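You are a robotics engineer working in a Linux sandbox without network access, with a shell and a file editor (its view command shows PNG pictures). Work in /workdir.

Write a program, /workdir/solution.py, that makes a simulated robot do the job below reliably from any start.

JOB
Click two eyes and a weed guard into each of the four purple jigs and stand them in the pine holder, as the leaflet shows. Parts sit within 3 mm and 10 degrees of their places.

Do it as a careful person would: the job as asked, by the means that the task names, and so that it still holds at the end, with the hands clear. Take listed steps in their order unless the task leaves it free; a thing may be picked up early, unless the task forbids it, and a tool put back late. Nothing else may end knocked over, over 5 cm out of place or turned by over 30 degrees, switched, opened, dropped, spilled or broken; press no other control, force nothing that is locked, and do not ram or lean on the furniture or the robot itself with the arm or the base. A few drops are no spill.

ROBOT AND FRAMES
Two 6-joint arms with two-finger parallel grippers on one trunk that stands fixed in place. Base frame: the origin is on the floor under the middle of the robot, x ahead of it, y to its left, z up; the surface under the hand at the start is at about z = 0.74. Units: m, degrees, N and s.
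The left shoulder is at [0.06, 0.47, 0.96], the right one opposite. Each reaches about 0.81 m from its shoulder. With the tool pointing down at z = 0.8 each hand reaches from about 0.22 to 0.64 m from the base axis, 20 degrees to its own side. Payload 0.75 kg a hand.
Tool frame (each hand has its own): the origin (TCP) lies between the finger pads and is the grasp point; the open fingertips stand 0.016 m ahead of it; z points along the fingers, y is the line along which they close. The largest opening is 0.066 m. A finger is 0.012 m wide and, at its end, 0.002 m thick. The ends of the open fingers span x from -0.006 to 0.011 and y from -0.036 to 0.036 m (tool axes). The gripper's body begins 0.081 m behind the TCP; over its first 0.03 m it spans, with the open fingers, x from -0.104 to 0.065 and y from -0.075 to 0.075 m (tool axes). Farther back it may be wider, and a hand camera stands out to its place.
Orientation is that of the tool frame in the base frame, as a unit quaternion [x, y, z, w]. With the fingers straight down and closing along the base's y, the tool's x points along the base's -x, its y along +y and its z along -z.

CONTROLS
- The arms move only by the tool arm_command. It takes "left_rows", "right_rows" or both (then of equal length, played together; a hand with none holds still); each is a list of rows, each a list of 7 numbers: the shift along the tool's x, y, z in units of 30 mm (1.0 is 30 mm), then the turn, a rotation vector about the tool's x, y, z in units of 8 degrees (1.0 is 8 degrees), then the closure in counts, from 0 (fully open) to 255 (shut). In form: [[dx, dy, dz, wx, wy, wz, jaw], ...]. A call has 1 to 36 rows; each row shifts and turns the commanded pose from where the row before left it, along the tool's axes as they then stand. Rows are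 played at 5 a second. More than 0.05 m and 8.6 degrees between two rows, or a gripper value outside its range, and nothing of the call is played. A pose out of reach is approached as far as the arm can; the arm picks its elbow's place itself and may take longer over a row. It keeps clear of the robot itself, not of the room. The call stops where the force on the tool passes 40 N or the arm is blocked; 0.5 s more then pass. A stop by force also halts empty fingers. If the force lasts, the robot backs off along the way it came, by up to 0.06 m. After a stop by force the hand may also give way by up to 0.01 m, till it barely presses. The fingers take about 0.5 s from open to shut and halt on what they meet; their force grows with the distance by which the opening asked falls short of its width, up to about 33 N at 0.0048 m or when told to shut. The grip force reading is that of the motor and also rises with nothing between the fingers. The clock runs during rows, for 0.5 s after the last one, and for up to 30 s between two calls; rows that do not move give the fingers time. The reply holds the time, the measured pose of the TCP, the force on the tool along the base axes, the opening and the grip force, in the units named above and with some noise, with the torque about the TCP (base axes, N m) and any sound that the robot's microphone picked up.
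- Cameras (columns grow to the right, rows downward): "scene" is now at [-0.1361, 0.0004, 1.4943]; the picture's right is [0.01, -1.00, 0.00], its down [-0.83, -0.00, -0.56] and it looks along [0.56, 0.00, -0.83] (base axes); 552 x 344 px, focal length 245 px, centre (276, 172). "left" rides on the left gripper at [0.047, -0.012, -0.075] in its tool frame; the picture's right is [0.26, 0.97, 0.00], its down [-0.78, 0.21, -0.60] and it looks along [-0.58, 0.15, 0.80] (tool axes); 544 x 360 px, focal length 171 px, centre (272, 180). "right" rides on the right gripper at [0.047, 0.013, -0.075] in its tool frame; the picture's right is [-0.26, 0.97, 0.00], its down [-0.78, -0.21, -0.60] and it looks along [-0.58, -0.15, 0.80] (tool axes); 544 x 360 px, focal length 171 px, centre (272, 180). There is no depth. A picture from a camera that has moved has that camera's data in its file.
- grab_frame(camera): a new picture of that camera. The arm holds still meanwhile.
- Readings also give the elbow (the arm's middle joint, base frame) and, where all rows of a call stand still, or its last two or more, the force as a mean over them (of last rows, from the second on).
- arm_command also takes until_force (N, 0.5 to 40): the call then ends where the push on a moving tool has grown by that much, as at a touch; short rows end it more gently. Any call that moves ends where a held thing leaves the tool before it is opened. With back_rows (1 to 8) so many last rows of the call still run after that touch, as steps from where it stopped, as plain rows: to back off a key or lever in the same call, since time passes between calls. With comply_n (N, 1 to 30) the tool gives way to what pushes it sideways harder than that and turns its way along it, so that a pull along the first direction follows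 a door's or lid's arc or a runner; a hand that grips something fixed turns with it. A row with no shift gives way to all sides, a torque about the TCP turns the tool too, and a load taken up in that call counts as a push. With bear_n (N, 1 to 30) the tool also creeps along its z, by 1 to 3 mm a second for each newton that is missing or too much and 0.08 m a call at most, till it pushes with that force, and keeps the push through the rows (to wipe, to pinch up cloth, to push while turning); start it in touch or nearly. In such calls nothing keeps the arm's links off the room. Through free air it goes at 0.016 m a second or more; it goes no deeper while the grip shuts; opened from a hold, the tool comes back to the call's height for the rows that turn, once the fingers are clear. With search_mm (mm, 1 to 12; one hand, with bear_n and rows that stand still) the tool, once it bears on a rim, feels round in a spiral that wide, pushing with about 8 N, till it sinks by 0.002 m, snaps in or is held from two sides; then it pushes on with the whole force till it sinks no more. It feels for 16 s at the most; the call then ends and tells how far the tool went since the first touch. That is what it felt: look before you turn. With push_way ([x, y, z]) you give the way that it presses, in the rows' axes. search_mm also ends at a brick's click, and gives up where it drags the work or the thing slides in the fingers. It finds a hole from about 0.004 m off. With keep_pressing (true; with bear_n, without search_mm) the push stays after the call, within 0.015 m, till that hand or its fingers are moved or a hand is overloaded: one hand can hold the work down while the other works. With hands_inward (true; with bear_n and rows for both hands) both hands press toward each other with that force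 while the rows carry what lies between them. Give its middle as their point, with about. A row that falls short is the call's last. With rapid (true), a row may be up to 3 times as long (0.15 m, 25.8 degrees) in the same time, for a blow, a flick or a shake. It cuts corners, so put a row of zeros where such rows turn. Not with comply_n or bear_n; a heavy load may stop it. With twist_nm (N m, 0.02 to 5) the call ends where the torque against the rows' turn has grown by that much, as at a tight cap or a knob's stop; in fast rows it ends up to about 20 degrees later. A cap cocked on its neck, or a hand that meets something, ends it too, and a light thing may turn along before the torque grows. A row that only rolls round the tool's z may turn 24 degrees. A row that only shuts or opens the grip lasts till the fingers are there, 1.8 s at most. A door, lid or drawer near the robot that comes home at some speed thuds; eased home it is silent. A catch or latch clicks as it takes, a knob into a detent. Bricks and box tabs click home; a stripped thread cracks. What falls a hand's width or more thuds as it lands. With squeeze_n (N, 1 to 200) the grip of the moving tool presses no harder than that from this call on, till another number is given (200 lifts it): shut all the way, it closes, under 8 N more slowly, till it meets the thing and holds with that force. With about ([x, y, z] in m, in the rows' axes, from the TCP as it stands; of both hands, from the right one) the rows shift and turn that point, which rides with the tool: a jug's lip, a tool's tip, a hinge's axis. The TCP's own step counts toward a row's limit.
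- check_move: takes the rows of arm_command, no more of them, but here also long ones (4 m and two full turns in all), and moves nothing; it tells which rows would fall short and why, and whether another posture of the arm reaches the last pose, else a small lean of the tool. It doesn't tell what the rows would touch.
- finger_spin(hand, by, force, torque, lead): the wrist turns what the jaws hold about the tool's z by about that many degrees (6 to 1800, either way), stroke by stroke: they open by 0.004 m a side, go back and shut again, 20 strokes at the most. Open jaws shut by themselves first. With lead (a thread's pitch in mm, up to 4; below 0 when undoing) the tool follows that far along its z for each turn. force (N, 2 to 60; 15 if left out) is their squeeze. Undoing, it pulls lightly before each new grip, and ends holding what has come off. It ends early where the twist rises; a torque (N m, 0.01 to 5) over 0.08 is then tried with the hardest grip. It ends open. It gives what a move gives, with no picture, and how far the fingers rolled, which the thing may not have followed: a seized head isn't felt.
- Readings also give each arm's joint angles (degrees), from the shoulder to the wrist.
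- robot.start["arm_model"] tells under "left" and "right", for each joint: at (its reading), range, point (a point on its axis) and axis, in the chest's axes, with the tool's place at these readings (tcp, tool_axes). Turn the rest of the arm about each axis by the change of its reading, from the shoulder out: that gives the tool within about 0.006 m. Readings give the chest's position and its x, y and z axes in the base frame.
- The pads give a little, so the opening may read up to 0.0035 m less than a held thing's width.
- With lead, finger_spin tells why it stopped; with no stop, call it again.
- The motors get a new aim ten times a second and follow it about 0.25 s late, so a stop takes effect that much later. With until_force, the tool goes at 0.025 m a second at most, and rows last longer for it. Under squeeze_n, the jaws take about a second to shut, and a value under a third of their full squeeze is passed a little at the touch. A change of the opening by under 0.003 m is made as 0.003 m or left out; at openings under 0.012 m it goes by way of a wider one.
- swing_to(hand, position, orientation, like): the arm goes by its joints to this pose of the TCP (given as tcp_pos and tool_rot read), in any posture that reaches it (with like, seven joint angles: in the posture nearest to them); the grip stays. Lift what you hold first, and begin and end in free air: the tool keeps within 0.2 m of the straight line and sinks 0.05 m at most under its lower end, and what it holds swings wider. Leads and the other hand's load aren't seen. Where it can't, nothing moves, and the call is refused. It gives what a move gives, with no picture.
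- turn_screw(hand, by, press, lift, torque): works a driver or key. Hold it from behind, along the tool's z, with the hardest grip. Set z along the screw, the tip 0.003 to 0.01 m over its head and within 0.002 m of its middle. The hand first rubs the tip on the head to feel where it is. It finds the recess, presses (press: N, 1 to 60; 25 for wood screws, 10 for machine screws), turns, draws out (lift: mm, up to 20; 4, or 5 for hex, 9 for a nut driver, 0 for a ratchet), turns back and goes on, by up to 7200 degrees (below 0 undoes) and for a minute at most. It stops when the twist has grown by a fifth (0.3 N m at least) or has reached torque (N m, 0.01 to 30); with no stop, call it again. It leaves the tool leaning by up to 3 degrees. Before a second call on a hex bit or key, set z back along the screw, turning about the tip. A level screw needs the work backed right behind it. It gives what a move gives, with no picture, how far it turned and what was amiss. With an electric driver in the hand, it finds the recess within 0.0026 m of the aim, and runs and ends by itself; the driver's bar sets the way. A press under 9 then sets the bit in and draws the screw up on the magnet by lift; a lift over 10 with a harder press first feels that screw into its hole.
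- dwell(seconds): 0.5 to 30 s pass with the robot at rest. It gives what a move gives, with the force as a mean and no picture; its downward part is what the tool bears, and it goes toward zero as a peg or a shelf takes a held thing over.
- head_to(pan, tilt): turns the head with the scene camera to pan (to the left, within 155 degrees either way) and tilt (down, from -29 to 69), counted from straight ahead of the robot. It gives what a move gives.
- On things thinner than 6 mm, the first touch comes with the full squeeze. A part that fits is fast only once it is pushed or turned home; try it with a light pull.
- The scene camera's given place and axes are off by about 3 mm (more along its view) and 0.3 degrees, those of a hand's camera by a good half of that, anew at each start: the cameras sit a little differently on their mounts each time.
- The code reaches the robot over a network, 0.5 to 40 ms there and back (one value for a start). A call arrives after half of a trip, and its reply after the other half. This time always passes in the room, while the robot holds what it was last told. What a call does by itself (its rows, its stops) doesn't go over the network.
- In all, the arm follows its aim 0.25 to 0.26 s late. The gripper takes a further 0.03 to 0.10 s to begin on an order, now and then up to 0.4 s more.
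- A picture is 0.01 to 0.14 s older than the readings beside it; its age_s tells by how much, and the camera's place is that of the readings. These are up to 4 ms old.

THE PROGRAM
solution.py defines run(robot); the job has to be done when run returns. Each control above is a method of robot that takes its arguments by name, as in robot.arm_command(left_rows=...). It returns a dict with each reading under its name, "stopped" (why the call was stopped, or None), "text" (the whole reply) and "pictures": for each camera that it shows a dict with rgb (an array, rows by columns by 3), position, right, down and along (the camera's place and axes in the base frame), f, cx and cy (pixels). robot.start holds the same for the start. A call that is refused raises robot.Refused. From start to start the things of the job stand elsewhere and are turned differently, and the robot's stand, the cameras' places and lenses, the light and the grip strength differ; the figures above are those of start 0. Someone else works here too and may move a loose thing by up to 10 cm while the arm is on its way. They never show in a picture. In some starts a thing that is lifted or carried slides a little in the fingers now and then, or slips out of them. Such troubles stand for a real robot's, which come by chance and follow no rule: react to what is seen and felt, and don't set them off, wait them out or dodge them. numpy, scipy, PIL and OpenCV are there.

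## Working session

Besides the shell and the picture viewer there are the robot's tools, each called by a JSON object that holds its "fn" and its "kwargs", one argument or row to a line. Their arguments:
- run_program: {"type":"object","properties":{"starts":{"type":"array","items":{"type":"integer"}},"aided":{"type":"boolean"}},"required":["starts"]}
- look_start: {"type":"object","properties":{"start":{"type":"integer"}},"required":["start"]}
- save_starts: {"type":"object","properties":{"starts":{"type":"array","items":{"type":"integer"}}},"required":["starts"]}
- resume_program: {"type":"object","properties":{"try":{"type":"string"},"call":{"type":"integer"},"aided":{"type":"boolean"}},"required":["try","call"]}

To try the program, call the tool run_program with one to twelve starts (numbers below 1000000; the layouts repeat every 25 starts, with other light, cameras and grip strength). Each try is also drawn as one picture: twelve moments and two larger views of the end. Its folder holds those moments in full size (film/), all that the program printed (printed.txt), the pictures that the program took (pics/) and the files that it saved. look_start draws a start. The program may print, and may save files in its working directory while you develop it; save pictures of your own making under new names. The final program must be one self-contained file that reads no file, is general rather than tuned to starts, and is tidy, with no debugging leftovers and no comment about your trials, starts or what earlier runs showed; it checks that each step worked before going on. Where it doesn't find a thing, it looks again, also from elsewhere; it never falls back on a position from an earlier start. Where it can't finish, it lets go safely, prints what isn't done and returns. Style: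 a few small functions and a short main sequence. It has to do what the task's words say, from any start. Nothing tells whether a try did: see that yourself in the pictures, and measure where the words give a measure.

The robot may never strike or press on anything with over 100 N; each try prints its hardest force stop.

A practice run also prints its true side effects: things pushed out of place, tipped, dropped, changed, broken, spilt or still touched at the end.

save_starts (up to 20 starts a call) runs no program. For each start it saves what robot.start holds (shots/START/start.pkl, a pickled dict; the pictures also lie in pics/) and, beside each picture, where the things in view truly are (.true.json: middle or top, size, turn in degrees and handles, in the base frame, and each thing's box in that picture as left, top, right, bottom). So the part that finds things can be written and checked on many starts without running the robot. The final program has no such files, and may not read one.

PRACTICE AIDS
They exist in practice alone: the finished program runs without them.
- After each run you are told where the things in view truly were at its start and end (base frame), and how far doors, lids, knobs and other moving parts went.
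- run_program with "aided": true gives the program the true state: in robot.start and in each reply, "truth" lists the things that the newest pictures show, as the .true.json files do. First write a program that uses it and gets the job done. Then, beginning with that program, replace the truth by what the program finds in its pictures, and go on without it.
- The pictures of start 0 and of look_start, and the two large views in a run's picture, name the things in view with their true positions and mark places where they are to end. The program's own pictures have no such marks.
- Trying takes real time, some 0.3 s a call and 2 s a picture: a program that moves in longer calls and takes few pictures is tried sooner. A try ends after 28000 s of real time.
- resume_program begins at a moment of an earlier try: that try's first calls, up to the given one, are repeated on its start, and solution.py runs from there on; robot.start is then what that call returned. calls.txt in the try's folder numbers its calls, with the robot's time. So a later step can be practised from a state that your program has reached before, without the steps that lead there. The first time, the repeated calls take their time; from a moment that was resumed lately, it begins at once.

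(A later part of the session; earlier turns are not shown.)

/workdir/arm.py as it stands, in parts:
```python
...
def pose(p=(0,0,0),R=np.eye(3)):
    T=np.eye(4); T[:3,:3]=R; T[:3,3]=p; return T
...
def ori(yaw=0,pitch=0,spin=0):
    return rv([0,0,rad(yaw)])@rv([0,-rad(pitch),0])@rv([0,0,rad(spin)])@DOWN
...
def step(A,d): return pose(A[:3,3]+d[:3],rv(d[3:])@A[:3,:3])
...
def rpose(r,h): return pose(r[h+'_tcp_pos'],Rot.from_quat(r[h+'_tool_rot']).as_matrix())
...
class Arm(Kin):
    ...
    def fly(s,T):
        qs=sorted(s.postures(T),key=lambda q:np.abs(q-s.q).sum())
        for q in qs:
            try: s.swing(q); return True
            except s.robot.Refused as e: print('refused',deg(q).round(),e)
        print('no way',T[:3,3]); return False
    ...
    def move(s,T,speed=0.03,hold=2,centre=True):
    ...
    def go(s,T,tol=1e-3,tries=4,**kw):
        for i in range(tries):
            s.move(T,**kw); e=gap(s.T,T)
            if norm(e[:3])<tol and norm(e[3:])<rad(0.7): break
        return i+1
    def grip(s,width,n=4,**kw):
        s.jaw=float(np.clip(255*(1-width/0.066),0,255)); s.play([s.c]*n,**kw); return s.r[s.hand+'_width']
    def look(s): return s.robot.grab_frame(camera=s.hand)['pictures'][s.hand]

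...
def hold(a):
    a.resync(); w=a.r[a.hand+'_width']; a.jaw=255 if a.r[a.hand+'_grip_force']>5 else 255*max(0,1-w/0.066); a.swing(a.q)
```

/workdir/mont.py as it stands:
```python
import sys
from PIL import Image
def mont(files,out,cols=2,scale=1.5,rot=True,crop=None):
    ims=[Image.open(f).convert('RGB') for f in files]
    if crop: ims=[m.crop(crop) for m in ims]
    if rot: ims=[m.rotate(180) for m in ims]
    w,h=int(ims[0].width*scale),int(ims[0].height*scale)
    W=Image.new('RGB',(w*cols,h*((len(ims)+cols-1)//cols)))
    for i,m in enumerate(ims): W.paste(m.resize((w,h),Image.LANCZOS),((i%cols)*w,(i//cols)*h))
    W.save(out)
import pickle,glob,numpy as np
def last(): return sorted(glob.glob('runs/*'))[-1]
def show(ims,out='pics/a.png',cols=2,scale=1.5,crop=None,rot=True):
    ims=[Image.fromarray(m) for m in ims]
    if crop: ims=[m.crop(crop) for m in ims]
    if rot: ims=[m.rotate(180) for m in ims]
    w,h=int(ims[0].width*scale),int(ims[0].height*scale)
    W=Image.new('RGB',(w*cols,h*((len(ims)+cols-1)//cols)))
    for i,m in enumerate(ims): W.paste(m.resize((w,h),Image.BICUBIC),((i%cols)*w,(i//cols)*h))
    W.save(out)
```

{"fn": "resume_program", "kwargs": {
  "try": "runs/015_start0",
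  "call": 50
}}

```text
start 0: the program ran to its end; ended at 101 s after 33 calls; force stops 0; side effects: wj jig1 is still touched; picture: runs/016_start0/film.png
truly, at the start (base frame, m): pine jig holder middle [0.471, -0.002, 0.756], turned -11.0 degrees; musky jig middle [0.408, 0.306, 0.764], turned -68.0 degrees; musky jig middle [0.45, 0.317, 0.764], turned -73.0 degrees; musky jig middle [0.495, 0.339, 0.764], turned -66.0 degrees; musky jig middle [0.537, 0.349, 0.764], turned -71.0 degrees; stem eye middle [0.425, -0.233, 0.763], turned -78.0 degrees; stem eye middle [0.479, -0.221, 0.763], turned -78.0 degrees; stem eye middle [0.434, -0.272, 0.763], turned -78.0 degrees; stem eye middle [0.488, -0.26, 0.763], turned -78.0 degrees; long weed guard middle [0.556, -0.244, 0.785], turned -78.0 degrees; stem eye middle [0.442, -0.311, 0.763], turned -78.0 degrees; stem eye middle [0.496, -0.3, 0.763], turned -78.0 degrees; long weed guard middle [0.565, -0.287, 0.785], turned -78.0 degrees; stem eye middle [0.451, -0.35, 0.763], turned -78.0 degrees; stem eye middle [0.505, -0.339, 0.763], turned -78.0 degrees; long weed guard middle [0.574, -0.33, 0.785], turned -78.0 degrees
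truly, at the end (base frame, m): pine jig holder middle [0.471, -0.002, 0.756], turned -11.0 degrees; musky jig middle [0.36, -0.019, 1.004], turned 6.0 degrees; musky jig middle [0.45, 0.317, 0.764], turned -73.0 degrees; musky jig middle [0.495, 0.339, 0.764], turned -66.0 degrees; musky jig middle [0.537, 0.349, 0.764], turned -71.0 degrees; eye and guard board middle [0.502, -0.278, 0.752], turned -78.0 degrees; jig board middle [0.464, 0.328, 0.747], turned -70.0 degrees; jig leaflet middle [0.758, 0.078, 0.873], turned -90.0 degrees
dict_keys(['stopped', 'text', 'time', 'left_tcp_pos', 'left_tool_rot', 'left_ft_force', 'left_moment', 'left_width', 'left_grip_force', 'left_joint angles', 'left_elbow', 'right_tcp_pos', 'right_tool_rot', 'right_ft_force', 'right_moment', 'right_width', 'right_grip_force', 'right_joint angles', 'right_elbow', 'chest position', 'chest axes', 'head pan, tilt', 'taken', 'pictures', 'arm_model'])
0.023 32.4
refused [ 49.  26. 116. -30. -55.  18.] it found no way there; nothing moved
[  48.95837733   25.58039365  115.9622772   150.02119723   55.38602782
 -161.96102802]
[  34.   24.   93.   72.   63. -110.]
refused [ 25.  47.  99. 112. 108.  35.] it found no way there; nothing moved
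no way [ 0.39588001 -0.11808617  0.9623469 ]
[  49.    8.  119.  117.   19. -127.]
no way [ 0.45530579 -0.0747778   0.97732782]
no way [ 0.47443024 -0.00117803  0.97738634]
[ 73.  13. 112.  91. -39. -67.]
[ 49.  29.  60.  15.  81. -59.]
no way [ 0.39366513 -0.08472581  0.89128719]
```

```bash
cd /workdir; python3 -c "
from mont import *
log=pickle.load(open(last()+'/log.pkl','rb'))
show([l[1]['rgb'] for l in log[1:]],crop=(110,20,434,320),cols=3,scale=1.9)"
```

```text
(no output)
```

View /workdir/pics/a.png

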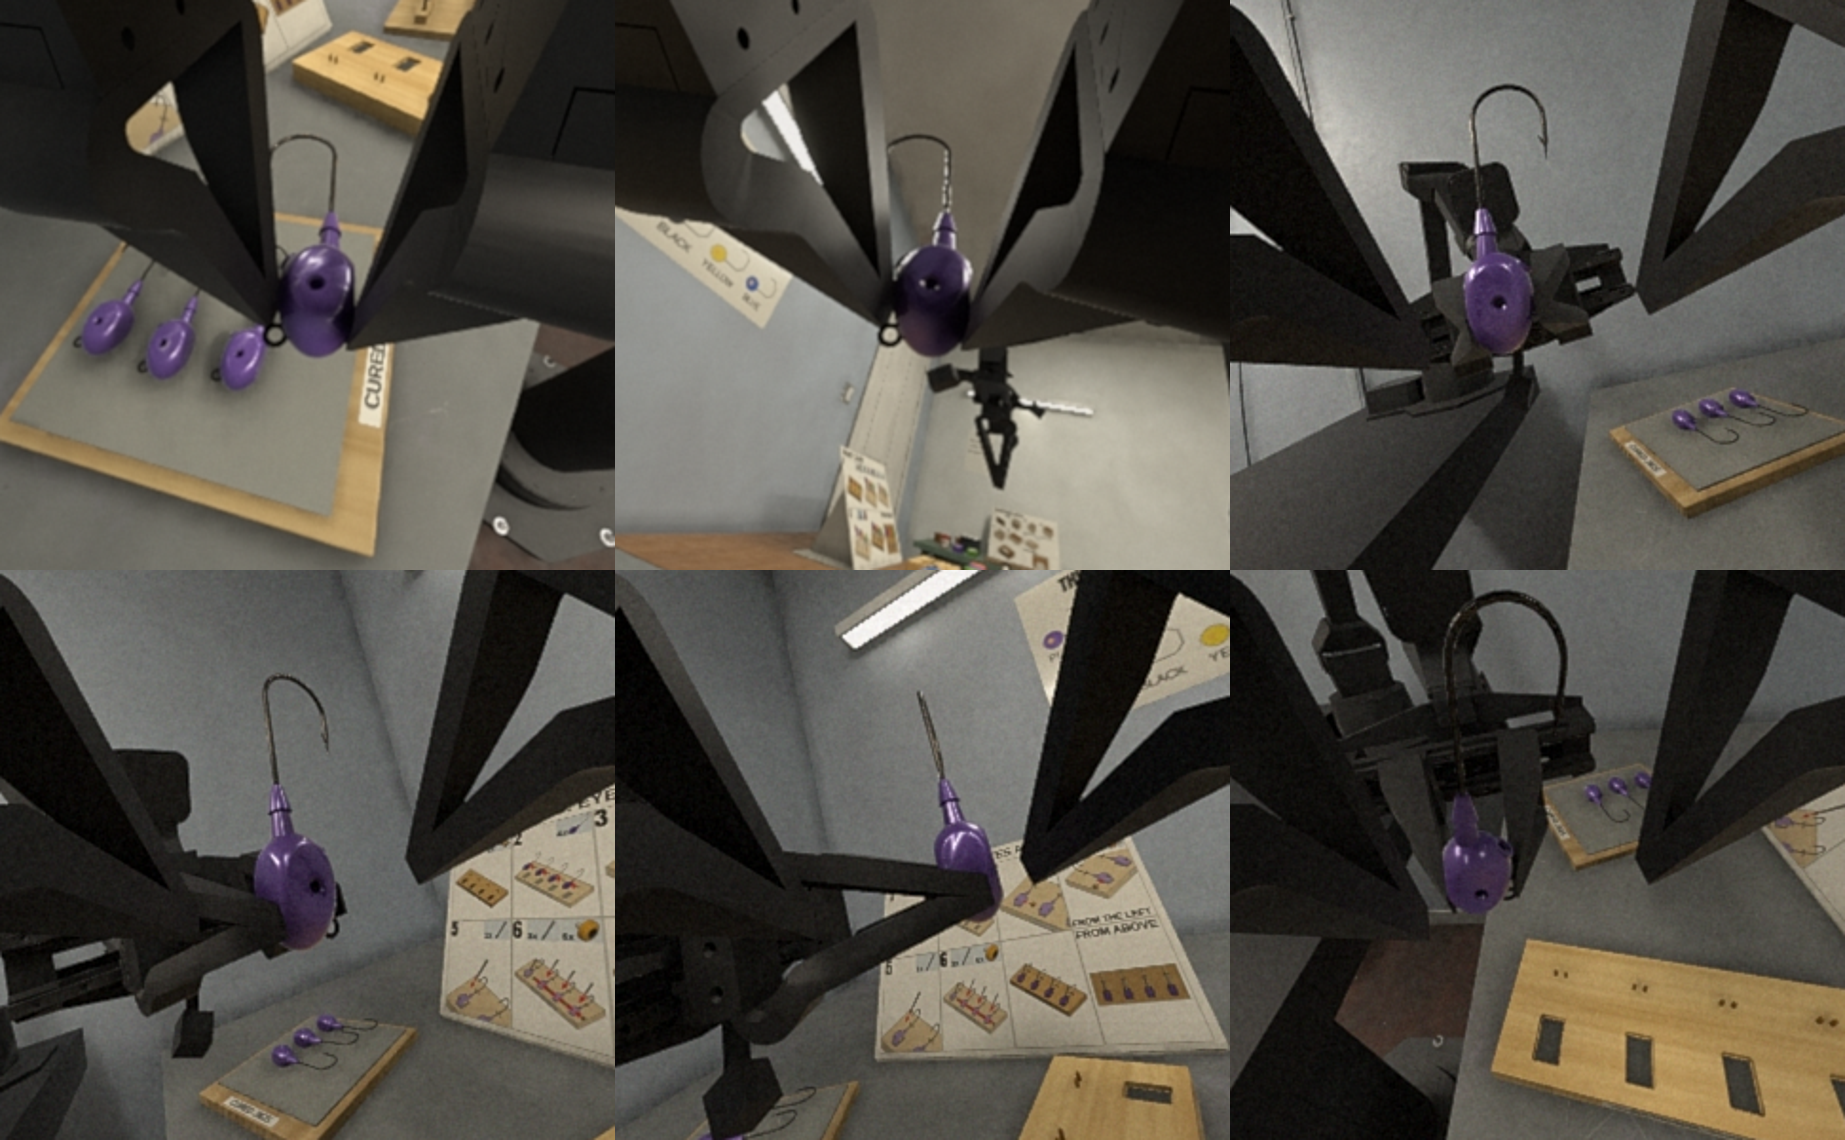

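```bash
cd /workdir; python3 -c "
from mont import *
import cv2
log=pickle.load(open(last()+'/log.pkl','rb'))
def g(a): return (255*(a/255.)**0.6).astype(np.uint8)
ims=[g(log[i][1]['rgb'][y-55:y+55,x-50:x+50]) for i,x,y in [(1,265,160),(3,292,170),(4,278,160),(5,248,170),(6,303,165)]]
ims.append(g(np.array(Image.open('runs/004_start0/pics/025_left.png').convert('RGB'))[30:140,210:310]))
show(ims,cols=3,scale=5.5)"
```

```text
(no output)
```

View /workdir/pics/a.png

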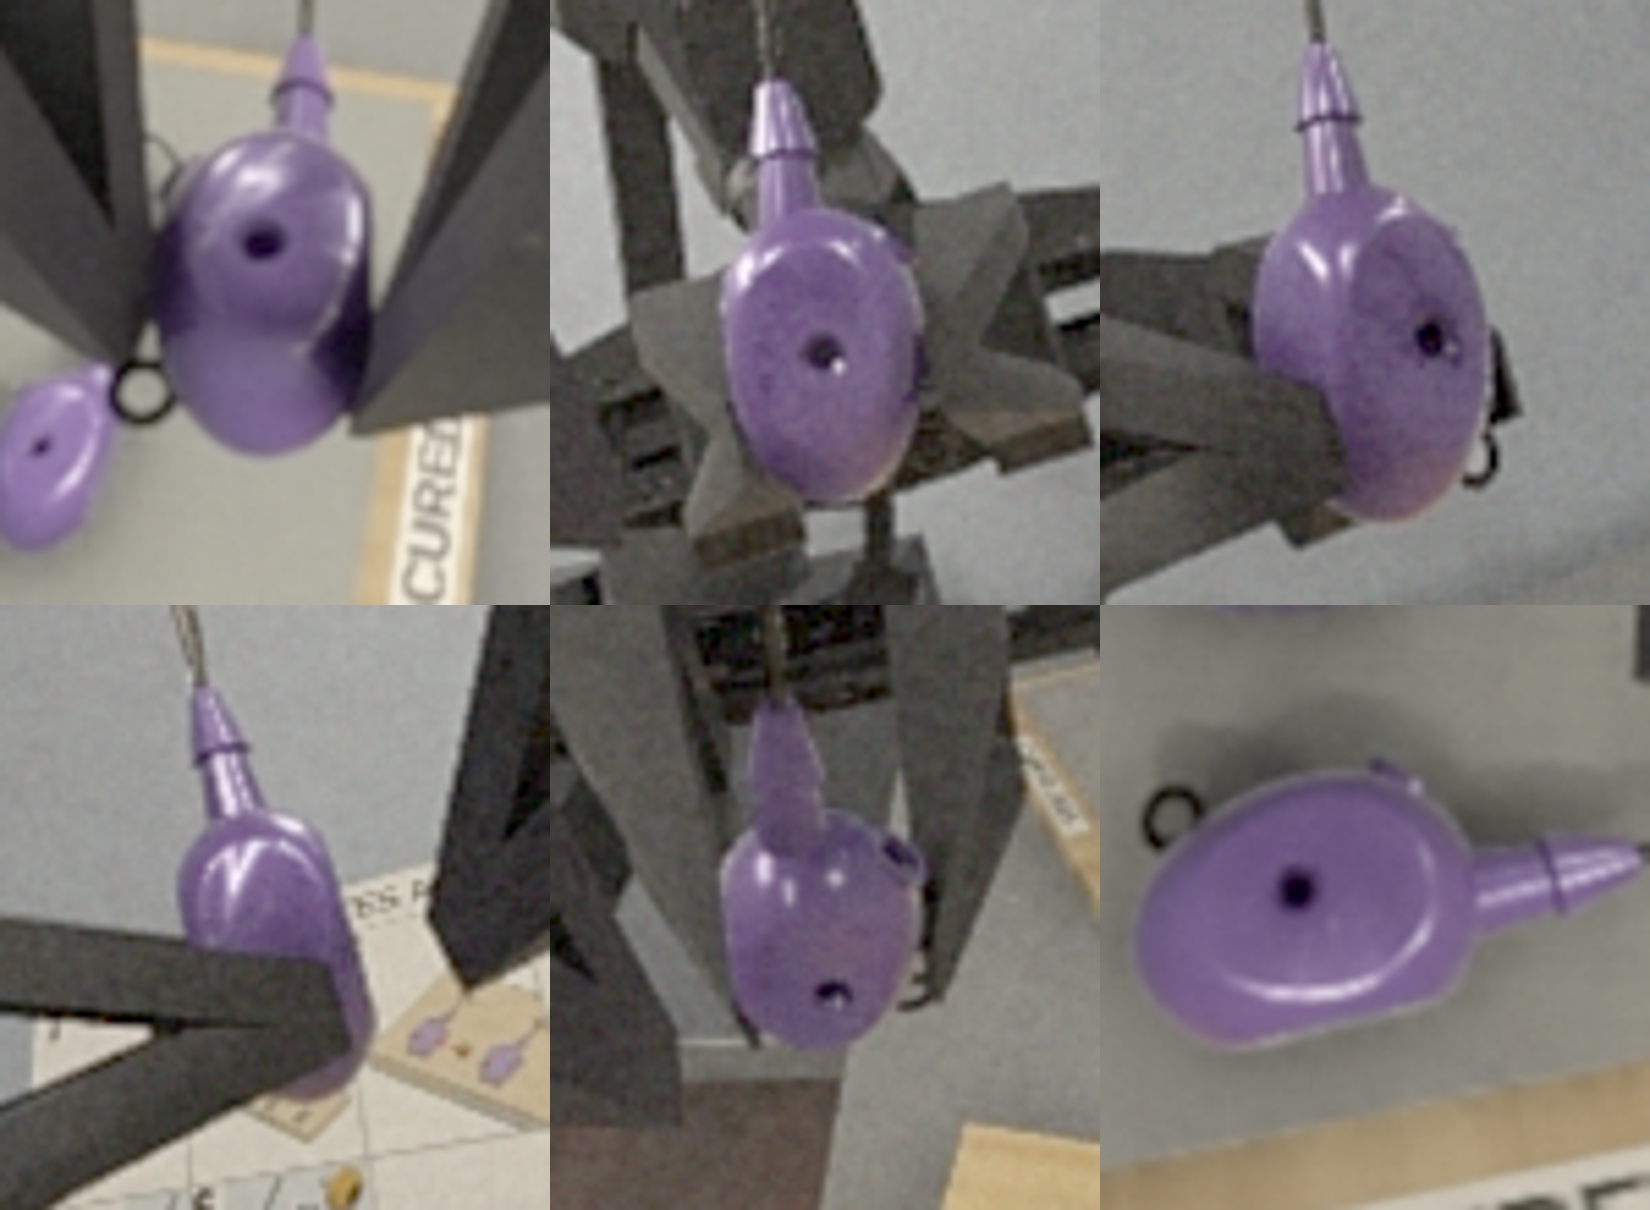

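```bash
cd /workdir; cat arm.py > solution.py; cat >> solution.py <<'E'
def run(robot):
    L,R=Arm(robot,'left'),Arm(robot,'right'); log=[]
    def snap(a,tag):
        p=a.look(); log.append((tag,p,rpose(L.r,'left'),rpose(R.r,'right'))); pickle.dump(log,open('log.pkl','wb')); return p
    hold(L); hold(R)
    print(L.grip(0),L.r['left_grip_force'])
    L.move(step(L.T,np.r_[0,0,.1,0,0,0]))
    g=np.array([0.434,-0.272,0.766])
    R.fly(pose(g+[0,0,.08],ori(12)))
    for w in (0.066,0.045,0.03,0.013,0.006,0,0.03): print(R.grip(w)); snap(R,'w')
    for h in (0.04,0.025):
        R.go(pose(g+[0,0,h],ori(12))); pic=snap(R,'eye')
    R.move(pose(g+[0,0,0.07],ori(12))); R.grip(0.066)
    for p,o in ((g+[0.02,0,0.03],ori(12,25)),(g+[0.03,0,0.035],ori(12,45)),([0.565,-0.287,0.835],ori(12,0)),([0.575,-0.287,0.82],ori(12,30))):
        R.move(pose(np.array(p)+[0,0,.02],o)); R.go(pose(p,o)); snap(R,'view')
E
```

```text
(no output)
```

{"fn": "resume_program", "kwargs": {
  "try": "runs/015_start0",
  "call": 50
}}

```text
start 0: the program ran to its end; ended at 117 s after 50 calls; force stops 0; side effects: wj jig1 is still touched; wj guard4 is still touched; picture: runs/017_start0/film.png
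truly, at the start (base frame, m): pine jig holder middle [0.471, -0.002, 0.756], turned -11.0 degrees; musky jig middle [0.408, 0.306, 0.764], turned -68.0 degrees; musky jig middle [0.45, 0.317, 0.764], turned -73.0 degrees; musky jig middle [0.495, 0.339, 0.764], turned -66.0 degrees; musky jig middle [0.537, 0.349, 0.764], turned -71.0 degrees; stem eye middle [0.425, -0.233, 0.763], turned -78.0 degrees; stem eye middle [0.479, -0.221, 0.763], turned -78.0 degrees; stem eye middle [0.434, -0.272, 0.763], turned -78.0 degrees; stem eye middle [0.488, -0.26, 0.763], turned -78.0 degrees; long weed guard middle [0.556, -0.244, 0.785], turned -78.0 degrees; stem eye middle [0.442, -0.311, 0.763], turned -78.0 degrees; stem eye middle [0.496, -0.3, 0.763], turned -78.0 degrees; long weed guard middle [0.565, -0.287, 0.785], turned -78.0 degrees; stem eye middle [0.451, -0.35, 0.763], turned -78.0 degrees; stem eye middle [0.505, -0.339, 0.763], turned -78.0 degrees; long weed guard middle [0.574, -0.33, 0.785], turned -78.0 degrees
truly, at the end (base frame, m): pine jig holder middle [0.471, -0.002, 0.756], turned -11.0 degrees; musky jig middle [0.409, 0.308, 0.866], turned -65.0 degrees; musky jig middle [0.45, 0.317, 0.764], turned -73.0 degrees; musky jig middle [0.495, 0.339, 0.764], turned -66.0 degrees; musky jig middle [0.537, 0.349, 0.764], turned -71.0 degrees; long weed guard middle [0.546, -0.201, 0.785], turned -78.0 degrees; long weed guard middle [0.556, -0.242, 0.785], turned -79.0 degrees; long weed guard middle [0.565, -0.287, 0.785], turned -78.0 degrees; long weed guard middle [0.573, -0.33, 0.785], turned -75.0 degrees; eye and guard board middle [0.502, -0.278, 0.752], turned -78.0 degrees; jig board middle [0.464, 0.328, 0.747], turned -70.0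 degrees; jig leaflet middle [0.758, 0.078, 0.873], turned -90.0 degrees; towel tray middle [0.485, -0.707, 0.751], turned -90.0 degrees
0.023 32.9
0.0659
0.045
0.0299
0.013
0.0061
0.0
0.0299
```

```bash
cd /workdir; python3 -c "
from mont import *
log=pickle.load(open(last()+'/log.pkl','rb'))
show([log[i][1]['rgb'] for i in (3,8,9,10,11,12)],crop=(170,40,374,240),cols=3,scale=3)"
```

```text
(no output)
```

View /workdir/pics/a.png

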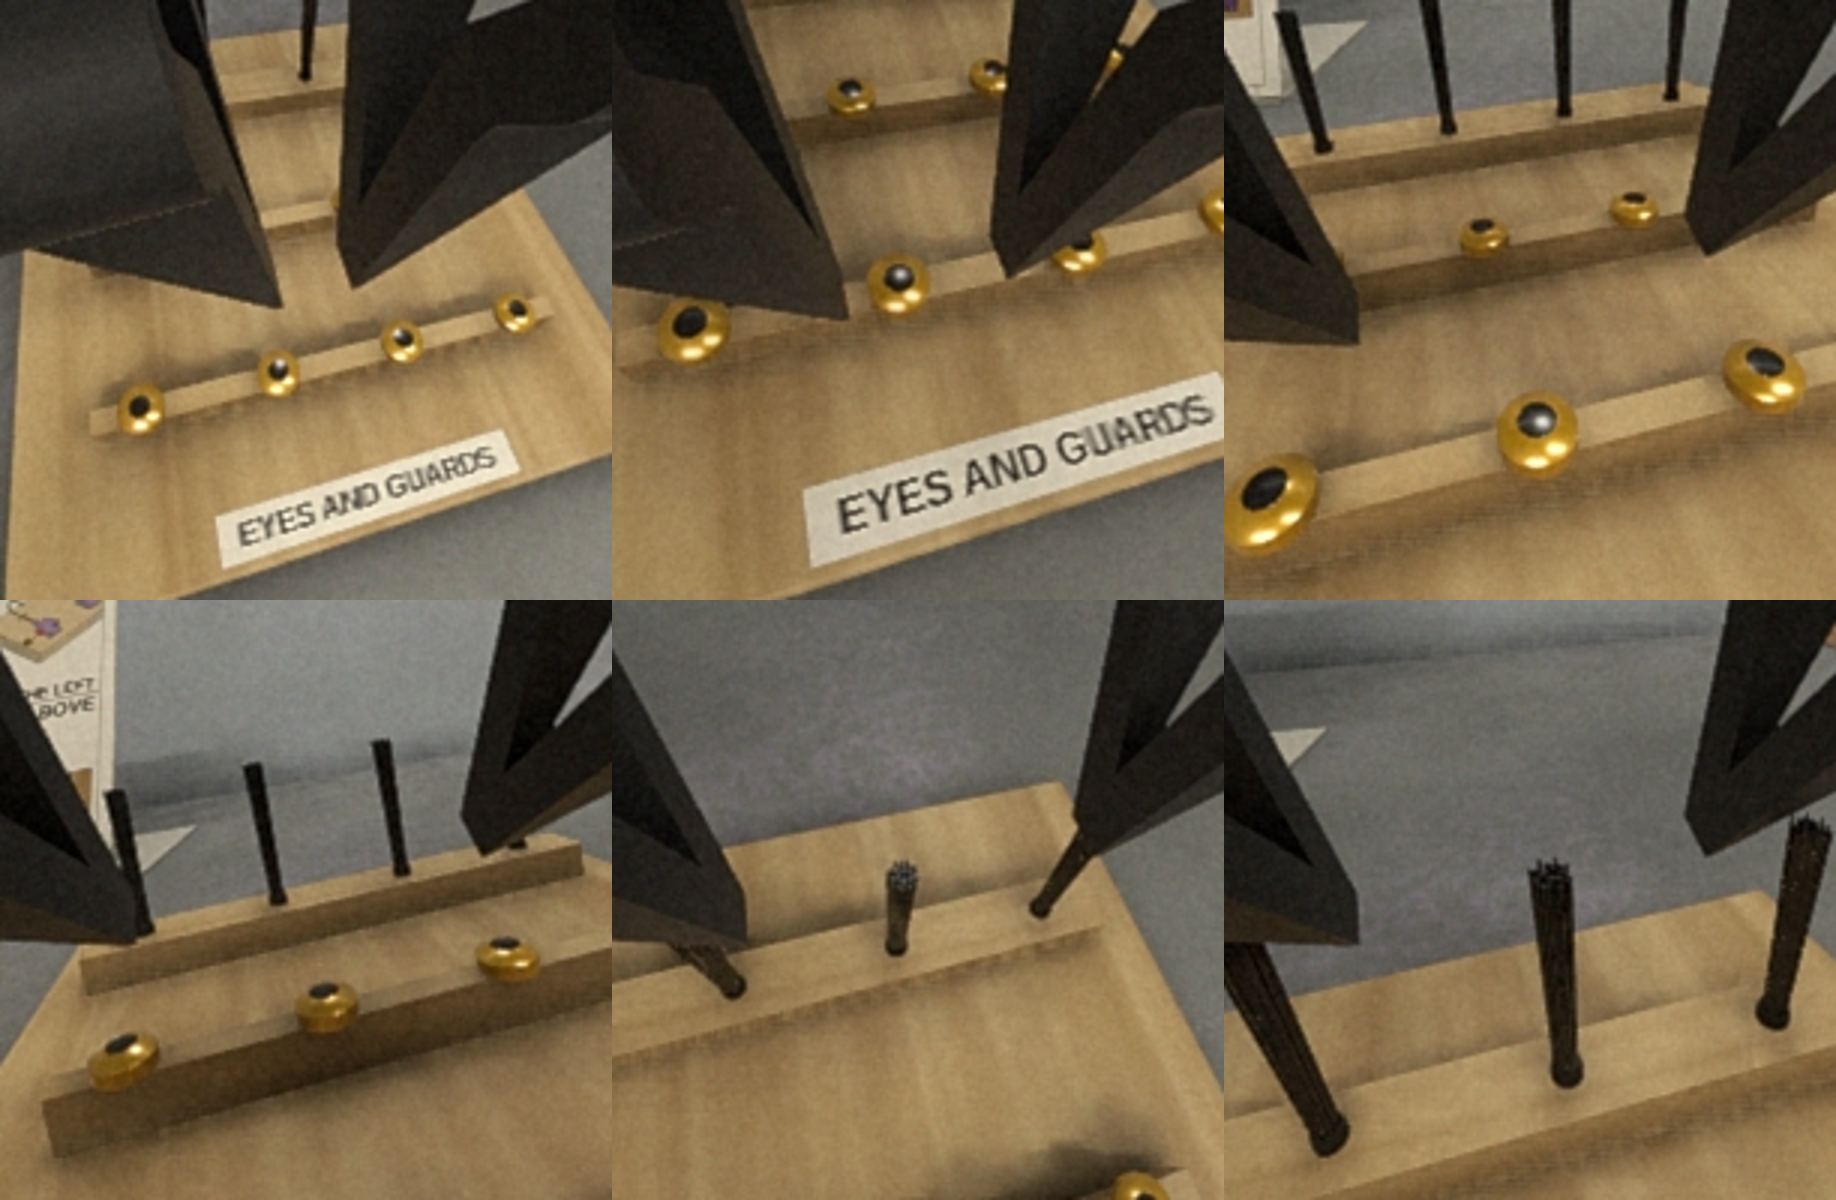

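```bash
cd /workdir; ls; ls runs; cat arm.py; cat mont.py; cat plt.py
```

```text
an1.py
an2.py
arm.py
fric.pkl
kin.py
lay.py
mont.py
pics
plt.py
runs
shots
solution.py
start0
002_start1
004_start0
005_start0
006_start0
007_start0
008_start0
009_start0
009_start10
009_start6
010_start0
011_start0
012_start0
013_start0
014_start0
015_start0
016_start0
017_start0
import numpy as np, pickle, time, cv2
from scipy.spatial.transform import Rotation as Rot
inv=np.linalg.inv; norm=np.linalg.norm; rad=np.radians; deg=np.degrees
def unit(v): return np.asarray(v,float)/norm(v)
def pose(p=(0,0,0),R=np.eye(3)):
    T=np.eye(4); T[:3,:3]=R; T[:3,3]=p; return T
def rv(v): return cv2.Rodrigues(np.asarray(v,float))[0]
def logr(R): return Rot.from_matrix(R).as_rotvec()
DOWN=np.diag([-1.,1,-1])
def ori(yaw=0,pitch=0,spin=0):
    return rv([0,0,rad(yaw)])@rv([0,-rad(pitch),0])@rv([0,0,rad(spin)])@DOWN
def gap(A,B): return np.r_[B[:3,3]-A[:3,3],logr(B[:3,:3]@A[:3,:3].T)]
def step(A,d): return pose(A[:3,3]+d[:3],rv(d[3:])@A[:3,:3])
USED=[0,1,3,4,5,6]
AM={'left': {'at': [55.4, 33.42, 0.0, 60.34, 0.02, 87.11, 55.29], 'range': [[-175.0, 175.0], [-104.0, 70.0], [0.0, 0.0], [2.0, 178.0], [-175.0, 175.0], [-105.0, 126.0], [-175.0, 175.0]], 'point': [[0.06, 0.47, -0.048], [0.06, 0.47, 0.0], [0.06, 0.47, 0.0], [0.1821, 0.2931, 0.2176], [0.2954, 0.1288, 0.2045], [0.3521, 0.0467, 0.1979], [0.3511, 0.048, 0.0932]], 'axis': [[0.0, 0.0, -1.0], [0.8231, 0.5679, 0.0], [0.0, 0.0, 0.0], [0.8231, 0.5679, 0.0], [-0.5667, 0.8213, 0.0656], [0.8231, 0.5679, -0.0003], [0.0089, -0.0124, 0.9999]], 'slides': [False, False, False, False, False, False, False], 'tcp': [0.3504, 0.0491, -0.0018], 'tool_axes': [[-1.0, 0.001, 0.0081], [0.0011, 0.9999, 0.0123], [-0.0081, 0.0124, -0.9999]]}, 'right': {'at': [26.93, 7.59, 0.0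, 87.93, 0.1, 85.13, 26.76], 'range': [[-175.0, 175.0], [-104.0, 70.0], [0.0, 0.0], [2.0, 178.0], [-175.0, 175.0], [-105.0, 126.0], [-175.0, 175.0]], 'point': [[0.06, -0.47, -0.0481], [0.06, -0.47, 0.0], [0.06, -0.47, 0.0], [0.1479, -0.4253, 0.2895], [0.3254, -0.3352, 0.2703], [0.4142, -0.2901, 0.2607], [0.413, -0.2905, 0.1559]], 'axis': [[0.0, 0.0, 1.0], [-0.4529, 0.8916, 0.0], [0.0, 0.0, 0.0], [-0.4529, 0.8916, 0.0], [0.8874, 0.4508, -0.0962], [-0.4527, 0.8917, 0.0018], [-0.0109, -0.0036, -0.9999]], 'slides': [False, False, False, False, False, False, False], 'tcp': [0.4121, -0.2908, 0.0609], 'tool_axes': [[-0.9999, -0.0019, 0.0101], [-0.002, 1.0, -0.0035], [-0.0101, -0.0036, -0.9999]]}}
class Kin:
    def __init__(s,start,hand):
        m=start.get('arm_model',AM)[hand]
        s.q0=rad(m['at'])[USED]; s.pt=np.array(m['point'])[USED]+[0,0,0.96]
        a=np.array(m['axis'])[USED]; s.ax=a/norm(a,axis=1)[:,None]
        s.lim=rad(m['range'])[USED]
        s.T0=pose(np.array(m['tcp'])+[0,0,0.96],Rot.from_matrix(np.array(m['tool_axes']).T).as_matrix())
    def fk(s,q,jac=False):
        T=np.eye(4); A=[];P=[]
        for a,p,d in zip(s.ax,s.pt,q-s.q0):
            A.append(T[:3,:3]@a); P.append(T[:3,:3]@p+T[:3,3])
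            R=rv(a*d); T=T@pose(p-R@p,R)
        T=T@s.T0
        if not jac: return T
        A=np.array(A);P=np.array(P)
        return T,np.vstack([np.cross(A,T[:3,3]-P).T,A.T])
    def ik(s,T,q):
        q=np.array(q,float)
        for i in range(40):
            F,J=s.fk(q,True); e=gap(F,T)
            if np.abs(e).max()<1e-6: break
            d=np.linalg.solve(J.T@J+1e-5*np.eye(6),J.T@e); q+=d*min(1,0.3/np.abs(d).max())
        return q
    def postures(s,T):
        w=T[:3,3]-0.2*T[:3,2]-s.pt[1]; out=[]
        for q3,q4 in ((0,1),(0,-1),(1.5,1),(-1.5,1)):
            q=s.ik(T,[np.arctan2(w[1],w[0])*s.ax[0][2],0.4,1.6,q3,q4,0])
            if np.abs(gap(s.fk(q),T)).max()<1e-4: break
        else: return []
        for v in (q,q*[1,1,1,1,-1,1]+[0,0,0,np.pi,0,np.pi]):
            v=(v+np.pi)%(2*np.pi)-np.pi
            if np.all(v>s.lim[:,0]+0.05) and np.all(v<s.lim[:,1]-0.05): out.append(v)
        return out
def rpose(r,h): return pose(r[h+'_tcp_pos'],Rot.from_quat(r[h+'_tool_rot']).as_matrix())
def rq(r,h): return rad(r[h+'_joint angles'])[USED]
def row(A,B,jaw):
    D=inv(A)@B
    return list(map(float,np.r_[D[:3,3]/0.03,deg(logr(D[:3,:3]))/8,jaw]))
NOISE=np.diag([2e-4]*3+[rad(0.2)]*3)**2
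EDGE_SD=rad([0.03,0.2,0.1,0.05,0.05,0.05])
class Arm(Kin):
    def __init__(s,robot,hand):
        super().__init__(robot.start,hand); s.robot=robot; s.hand=hand; s.jaw=0
        s.r=robot.start; s.q=rq(s.r,hand); s.c=s.q+s.band(s.q)[0]
        s.edge=np.zeros((2,6)); s.P=np.diag(np.r_[np.full(6,1e-3),EDGE_SD,EDGE_SD]**2)
    def band(s,q):
        T,J=s.fk(q,True); Jz=J[2]; Jw=Jz+np.cross(J[3:].T,-0.2*T[:3,2])[:,2]; Jx=np.cross(J[3:].T,T[:3,0])[:,2]
        mid=np.array([0,0.65,0.75,2.14,1.0,0])*Jz+np.array([0,2.0,0.31,0,0,0])*Jw+np.array([0,0,0,-.06,-.16,-.09])*Jx
        mid[1]-=0.27*np.sin(q[1]+0.19)
        w=np.array([0.16,0.45+1.5*abs(Jw[1]),0.39,0.13,0.23,0.14])
        return rad(mid),rad(w)
    @property
    def T(s): return s.fk(s.q)
    def observe(s):
        T,J=s.fk(s.q,True); H=np.hstack([J,np.zeros((6,12))])
        G=s.P@H.T@inv(H@s.P@H.T+NOISE); dx=G@gap(T,rpose(s.r,s.hand))
        s.q=s.q+dx[:6]; s.edge+=dx[6:].reshape(2,6); s.P=(np.eye(18)-G@H)@s.P
    def resync(s):
        s.q=s.ik(rpose(s.r,s.hand),rq(s.r,s.hand))
        s.edge*=0.0; s.P=np.diag(np.r_[np.full(6,2e-3),EDGE_SD,EDGE_SD]**2)
    def swing(s,q):
        c=q+s.band(q)[0]; C=s.fk(c)
        s.r=s.robot.swing_to(hand=s.hand,position=C[:3,3].tolist(),orientation=Rot.from_matrix(C[:3,:3]).as_quat().tolist(),like=np.insert(deg(c),2,0).tolist())
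        s.c=c; s.resync()
        if np.abs(s.q-q).max()>0.1: print('swing off',deg(q).round(),deg(s.q).round(),s.r['stopped']); s.c=s.ik(C,s.q)
    def fly(s,T):
        qs=sorted(s.postures(T),key=lambda q:np.abs(q-s.q).sum())
        for q in qs:
            try: s.swing(q); return True
            except s.robot.Refused as e: print('refused',deg(q).round(),e)
        print('no way',T[:3,3]); return False
    def play(s,cs,**kw):
        rows=[];C=s.fk(s.c)
        for c in cs:
            N=s.fk(c); d=gap(C,N); n=int(max(norm(d[:3])/0.045,norm(d[3:])/rad(8)))+1
            rows+=[row(step(C,d*i/n),step(C,d*(i+1)/n),s.jaw) for i in range(n)]; C=N
        for i in range(0,len(rows),36):
            s.r=s.robot.arm_command(**{s.hand+'_rows':rows[i:i+36]},**kw)
            if s.r['stopped']: print('STOPPED',s.r['stopped'])
        s.c=cs[-1]
    def move(s,T,speed=0.03,hold=2,centre=True):
        A=s.T; d=gap(A,T); n=int(max(norm(d[:3])/speed,norm(d[3:])/rad(6)))+1
        q=s.q; cs=[]; sign=np.zeros(6)
        for i in range(1,n+1):
            qn=s.ik(step(A,d*i/n),q); dq=qn-q; q=qn
            sign=np.where(np.abs(dq)>rad(0.015),np.sign(dq),sign)
            mid,w=s.band(q); e=np.where(sign>0,s.edge[0]+w,np.where(sign<0,s.edge[1]-w,s.edge.mean(0)))
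            cs.append(q+mid+e)
        cs+=[cs[-1]]*hold
        if centre: cs.append(q+mid+s.edge.mean(0))
        s.play(cs)
        far=np.abs(q-s.q).max()
        F=np.eye(18)
        for j in np.flatnonzero(sign): F[j,j]=0; F[j,(6 if sign[j]>0 else 12)+j]=-1
        s.P[6:,6:]+=np.diag(np.r_[EDGE_SD,EDGE_SD]**2)*min(1,0.02+far)
        s.P=F@s.P@F.T; s.P[:6,:6]+=np.diag(rad([.08,.1,.1,.15,.15,.15]))**2; s.q=q
        s.observe()
    def go(s,T,tol=1e-3,tries=4,**kw):
        for i in range(tries):
            s.move(T,**kw); e=gap(s.T,T)
            if norm(e[:3])<tol and norm(e[3:])<rad(0.7): break
        return i+1
    def grip(s,width,n=4,**kw):
        s.jaw=float(np.clip(255*(1-width/0.066),0,255)); s.play([s.c]*n,**kw); return s.r[s.hand+'_width']
    def look(s): return s.robot.grab_frame(camera=s.hand)['pictures'][s.hand]

def ray(pic,uv): return unit(pic['along']+pic['right']*(uv[0]-pic['cx'])/pic['f']+pic['down']*(uv[1]-pic['cy'])/pic['f'])
def on_plane(pic,uv,z):
    r=ray(pic,uv); return pic['position']+r*(z-pic['position'][2])/r[2]
def purple(pic):
    f=cv2.GaussianBlur(pic['rgb'].astype(np.float32),(0,0),0.8)+8
    return (np.log(f[...,2]/f[...,1])>0.3)&(f[...,0]>f[...,1])

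def frame(z,x):
    z=unit(z); x=unit(x-np.dot(x,z)*z); return np.array([x,np.cross(z,x),z]).T
def hold(a):
    a.resync(); w=a.r[a.hand+'_width']; a.jaw=255 if a.r[a.hand+'_grip_force']>5 else 255*max(0,1-w/0.066); a.swing(a.q)
import sys
from PIL import Image
def mont(files,out,cols=2,scale=1.5,rot=True,crop=None):
    ims=[Image.open(f).convert('RGB') for f in files]
    if crop: ims=[m.crop(crop) for m in ims]
    if rot: ims=[m.rotate(180) for m in ims]
    w,h=int(ims[0].width*scale),int(ims[0].height*scale)
    W=Image.new('RGB',(w*cols,h*((len(ims)+cols-1)//cols)))
    for i,m in enumerate(ims): W.paste(m.resize((w,h),Image.LANCZOS),((i%cols)*w,(i//cols)*h))
    W.save(out)
import pickle,glob,numpy as np
def last(): return sorted(glob.glob('runs/*'))[-1]
def show(ims,out='pics/a.png',cols=2,scale=1.5,crop=None,rot=True):
    ims=[Image.fromarray(m) for m in ims]
    if crop: ims=[m.crop(crop) for m in ims]
    if rot: ims=[m.rotate(180) for m in ims]
    w,h=int(ims[0].width*scale),int(ims[0].height*scale)
    W=Image.new('RGB',(w*cols,h*((len(ims)+cols-1)//cols)))
    for i,m in enumerate(ims): W.paste(m.resize((w,h),Image.BICUBIC),((i%cols)*w,(i//cols)*h))
    W.save(out)
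import cv2,numpy as np
COL=[(200,60,0),(0,0,220),(0,150,0),(0,140,200),(160,0,160),(90,90,90)]
def panel(series,title='',w=300,h=200,line=True):
    im=np.full((h,w,3),255,np.uint8)
    X=np.concatenate([np.asarray(s[0],float) for s in series]);Y=np.concatenate([np.asarray(s[1],float) for s in series])
    x0,x1,y0,y1=X.min(),X.max()+1e-9,Y.min(),Y.max()+1e-9
    f=lambda x,y:(int(40+(x-x0)/(x1-x0)*(w-48)),int(h-18-(y-y0)/(y1-y0)*(h-36)))
    if y0<0<y1: cv2.line(im,f(x0,0),f(x1,0),(200,200,200))
    for s,c in zip(series,COL*9):
        P=[f(x,y) for x,y in zip(*s)]
        for i,p in enumerate(P):
            cv2.circle(im,p,1,c,-1)
            if line and i: cv2.line(im,P[i-1],p,c,1,cv2.LINE_AA)
    t=lambda s,p:cv2.putText(im,s,p,0,0.38,(0,0,0),1,cv2.LINE_AA)
    t(title,(60,11));t('%.3g'%y1,(0,22));t('%.3g'%y0,(0,h-18));t('%.3g'%x0,(30,h-4));t('%.3g'%x1,(w-40,h-4))
    cv2.rectangle(im,(0,0),(w-1,h-1),(180,180,180));return im
def grid(ps,cols,out):
    while len(ps)%cols: ps.append(np.full_like(ps[0],255))
    cv2.imwrite(out,np.vstack([np.hstack(ps[i:i+cols]) for i in range(0,len(ps),cols)]))
```

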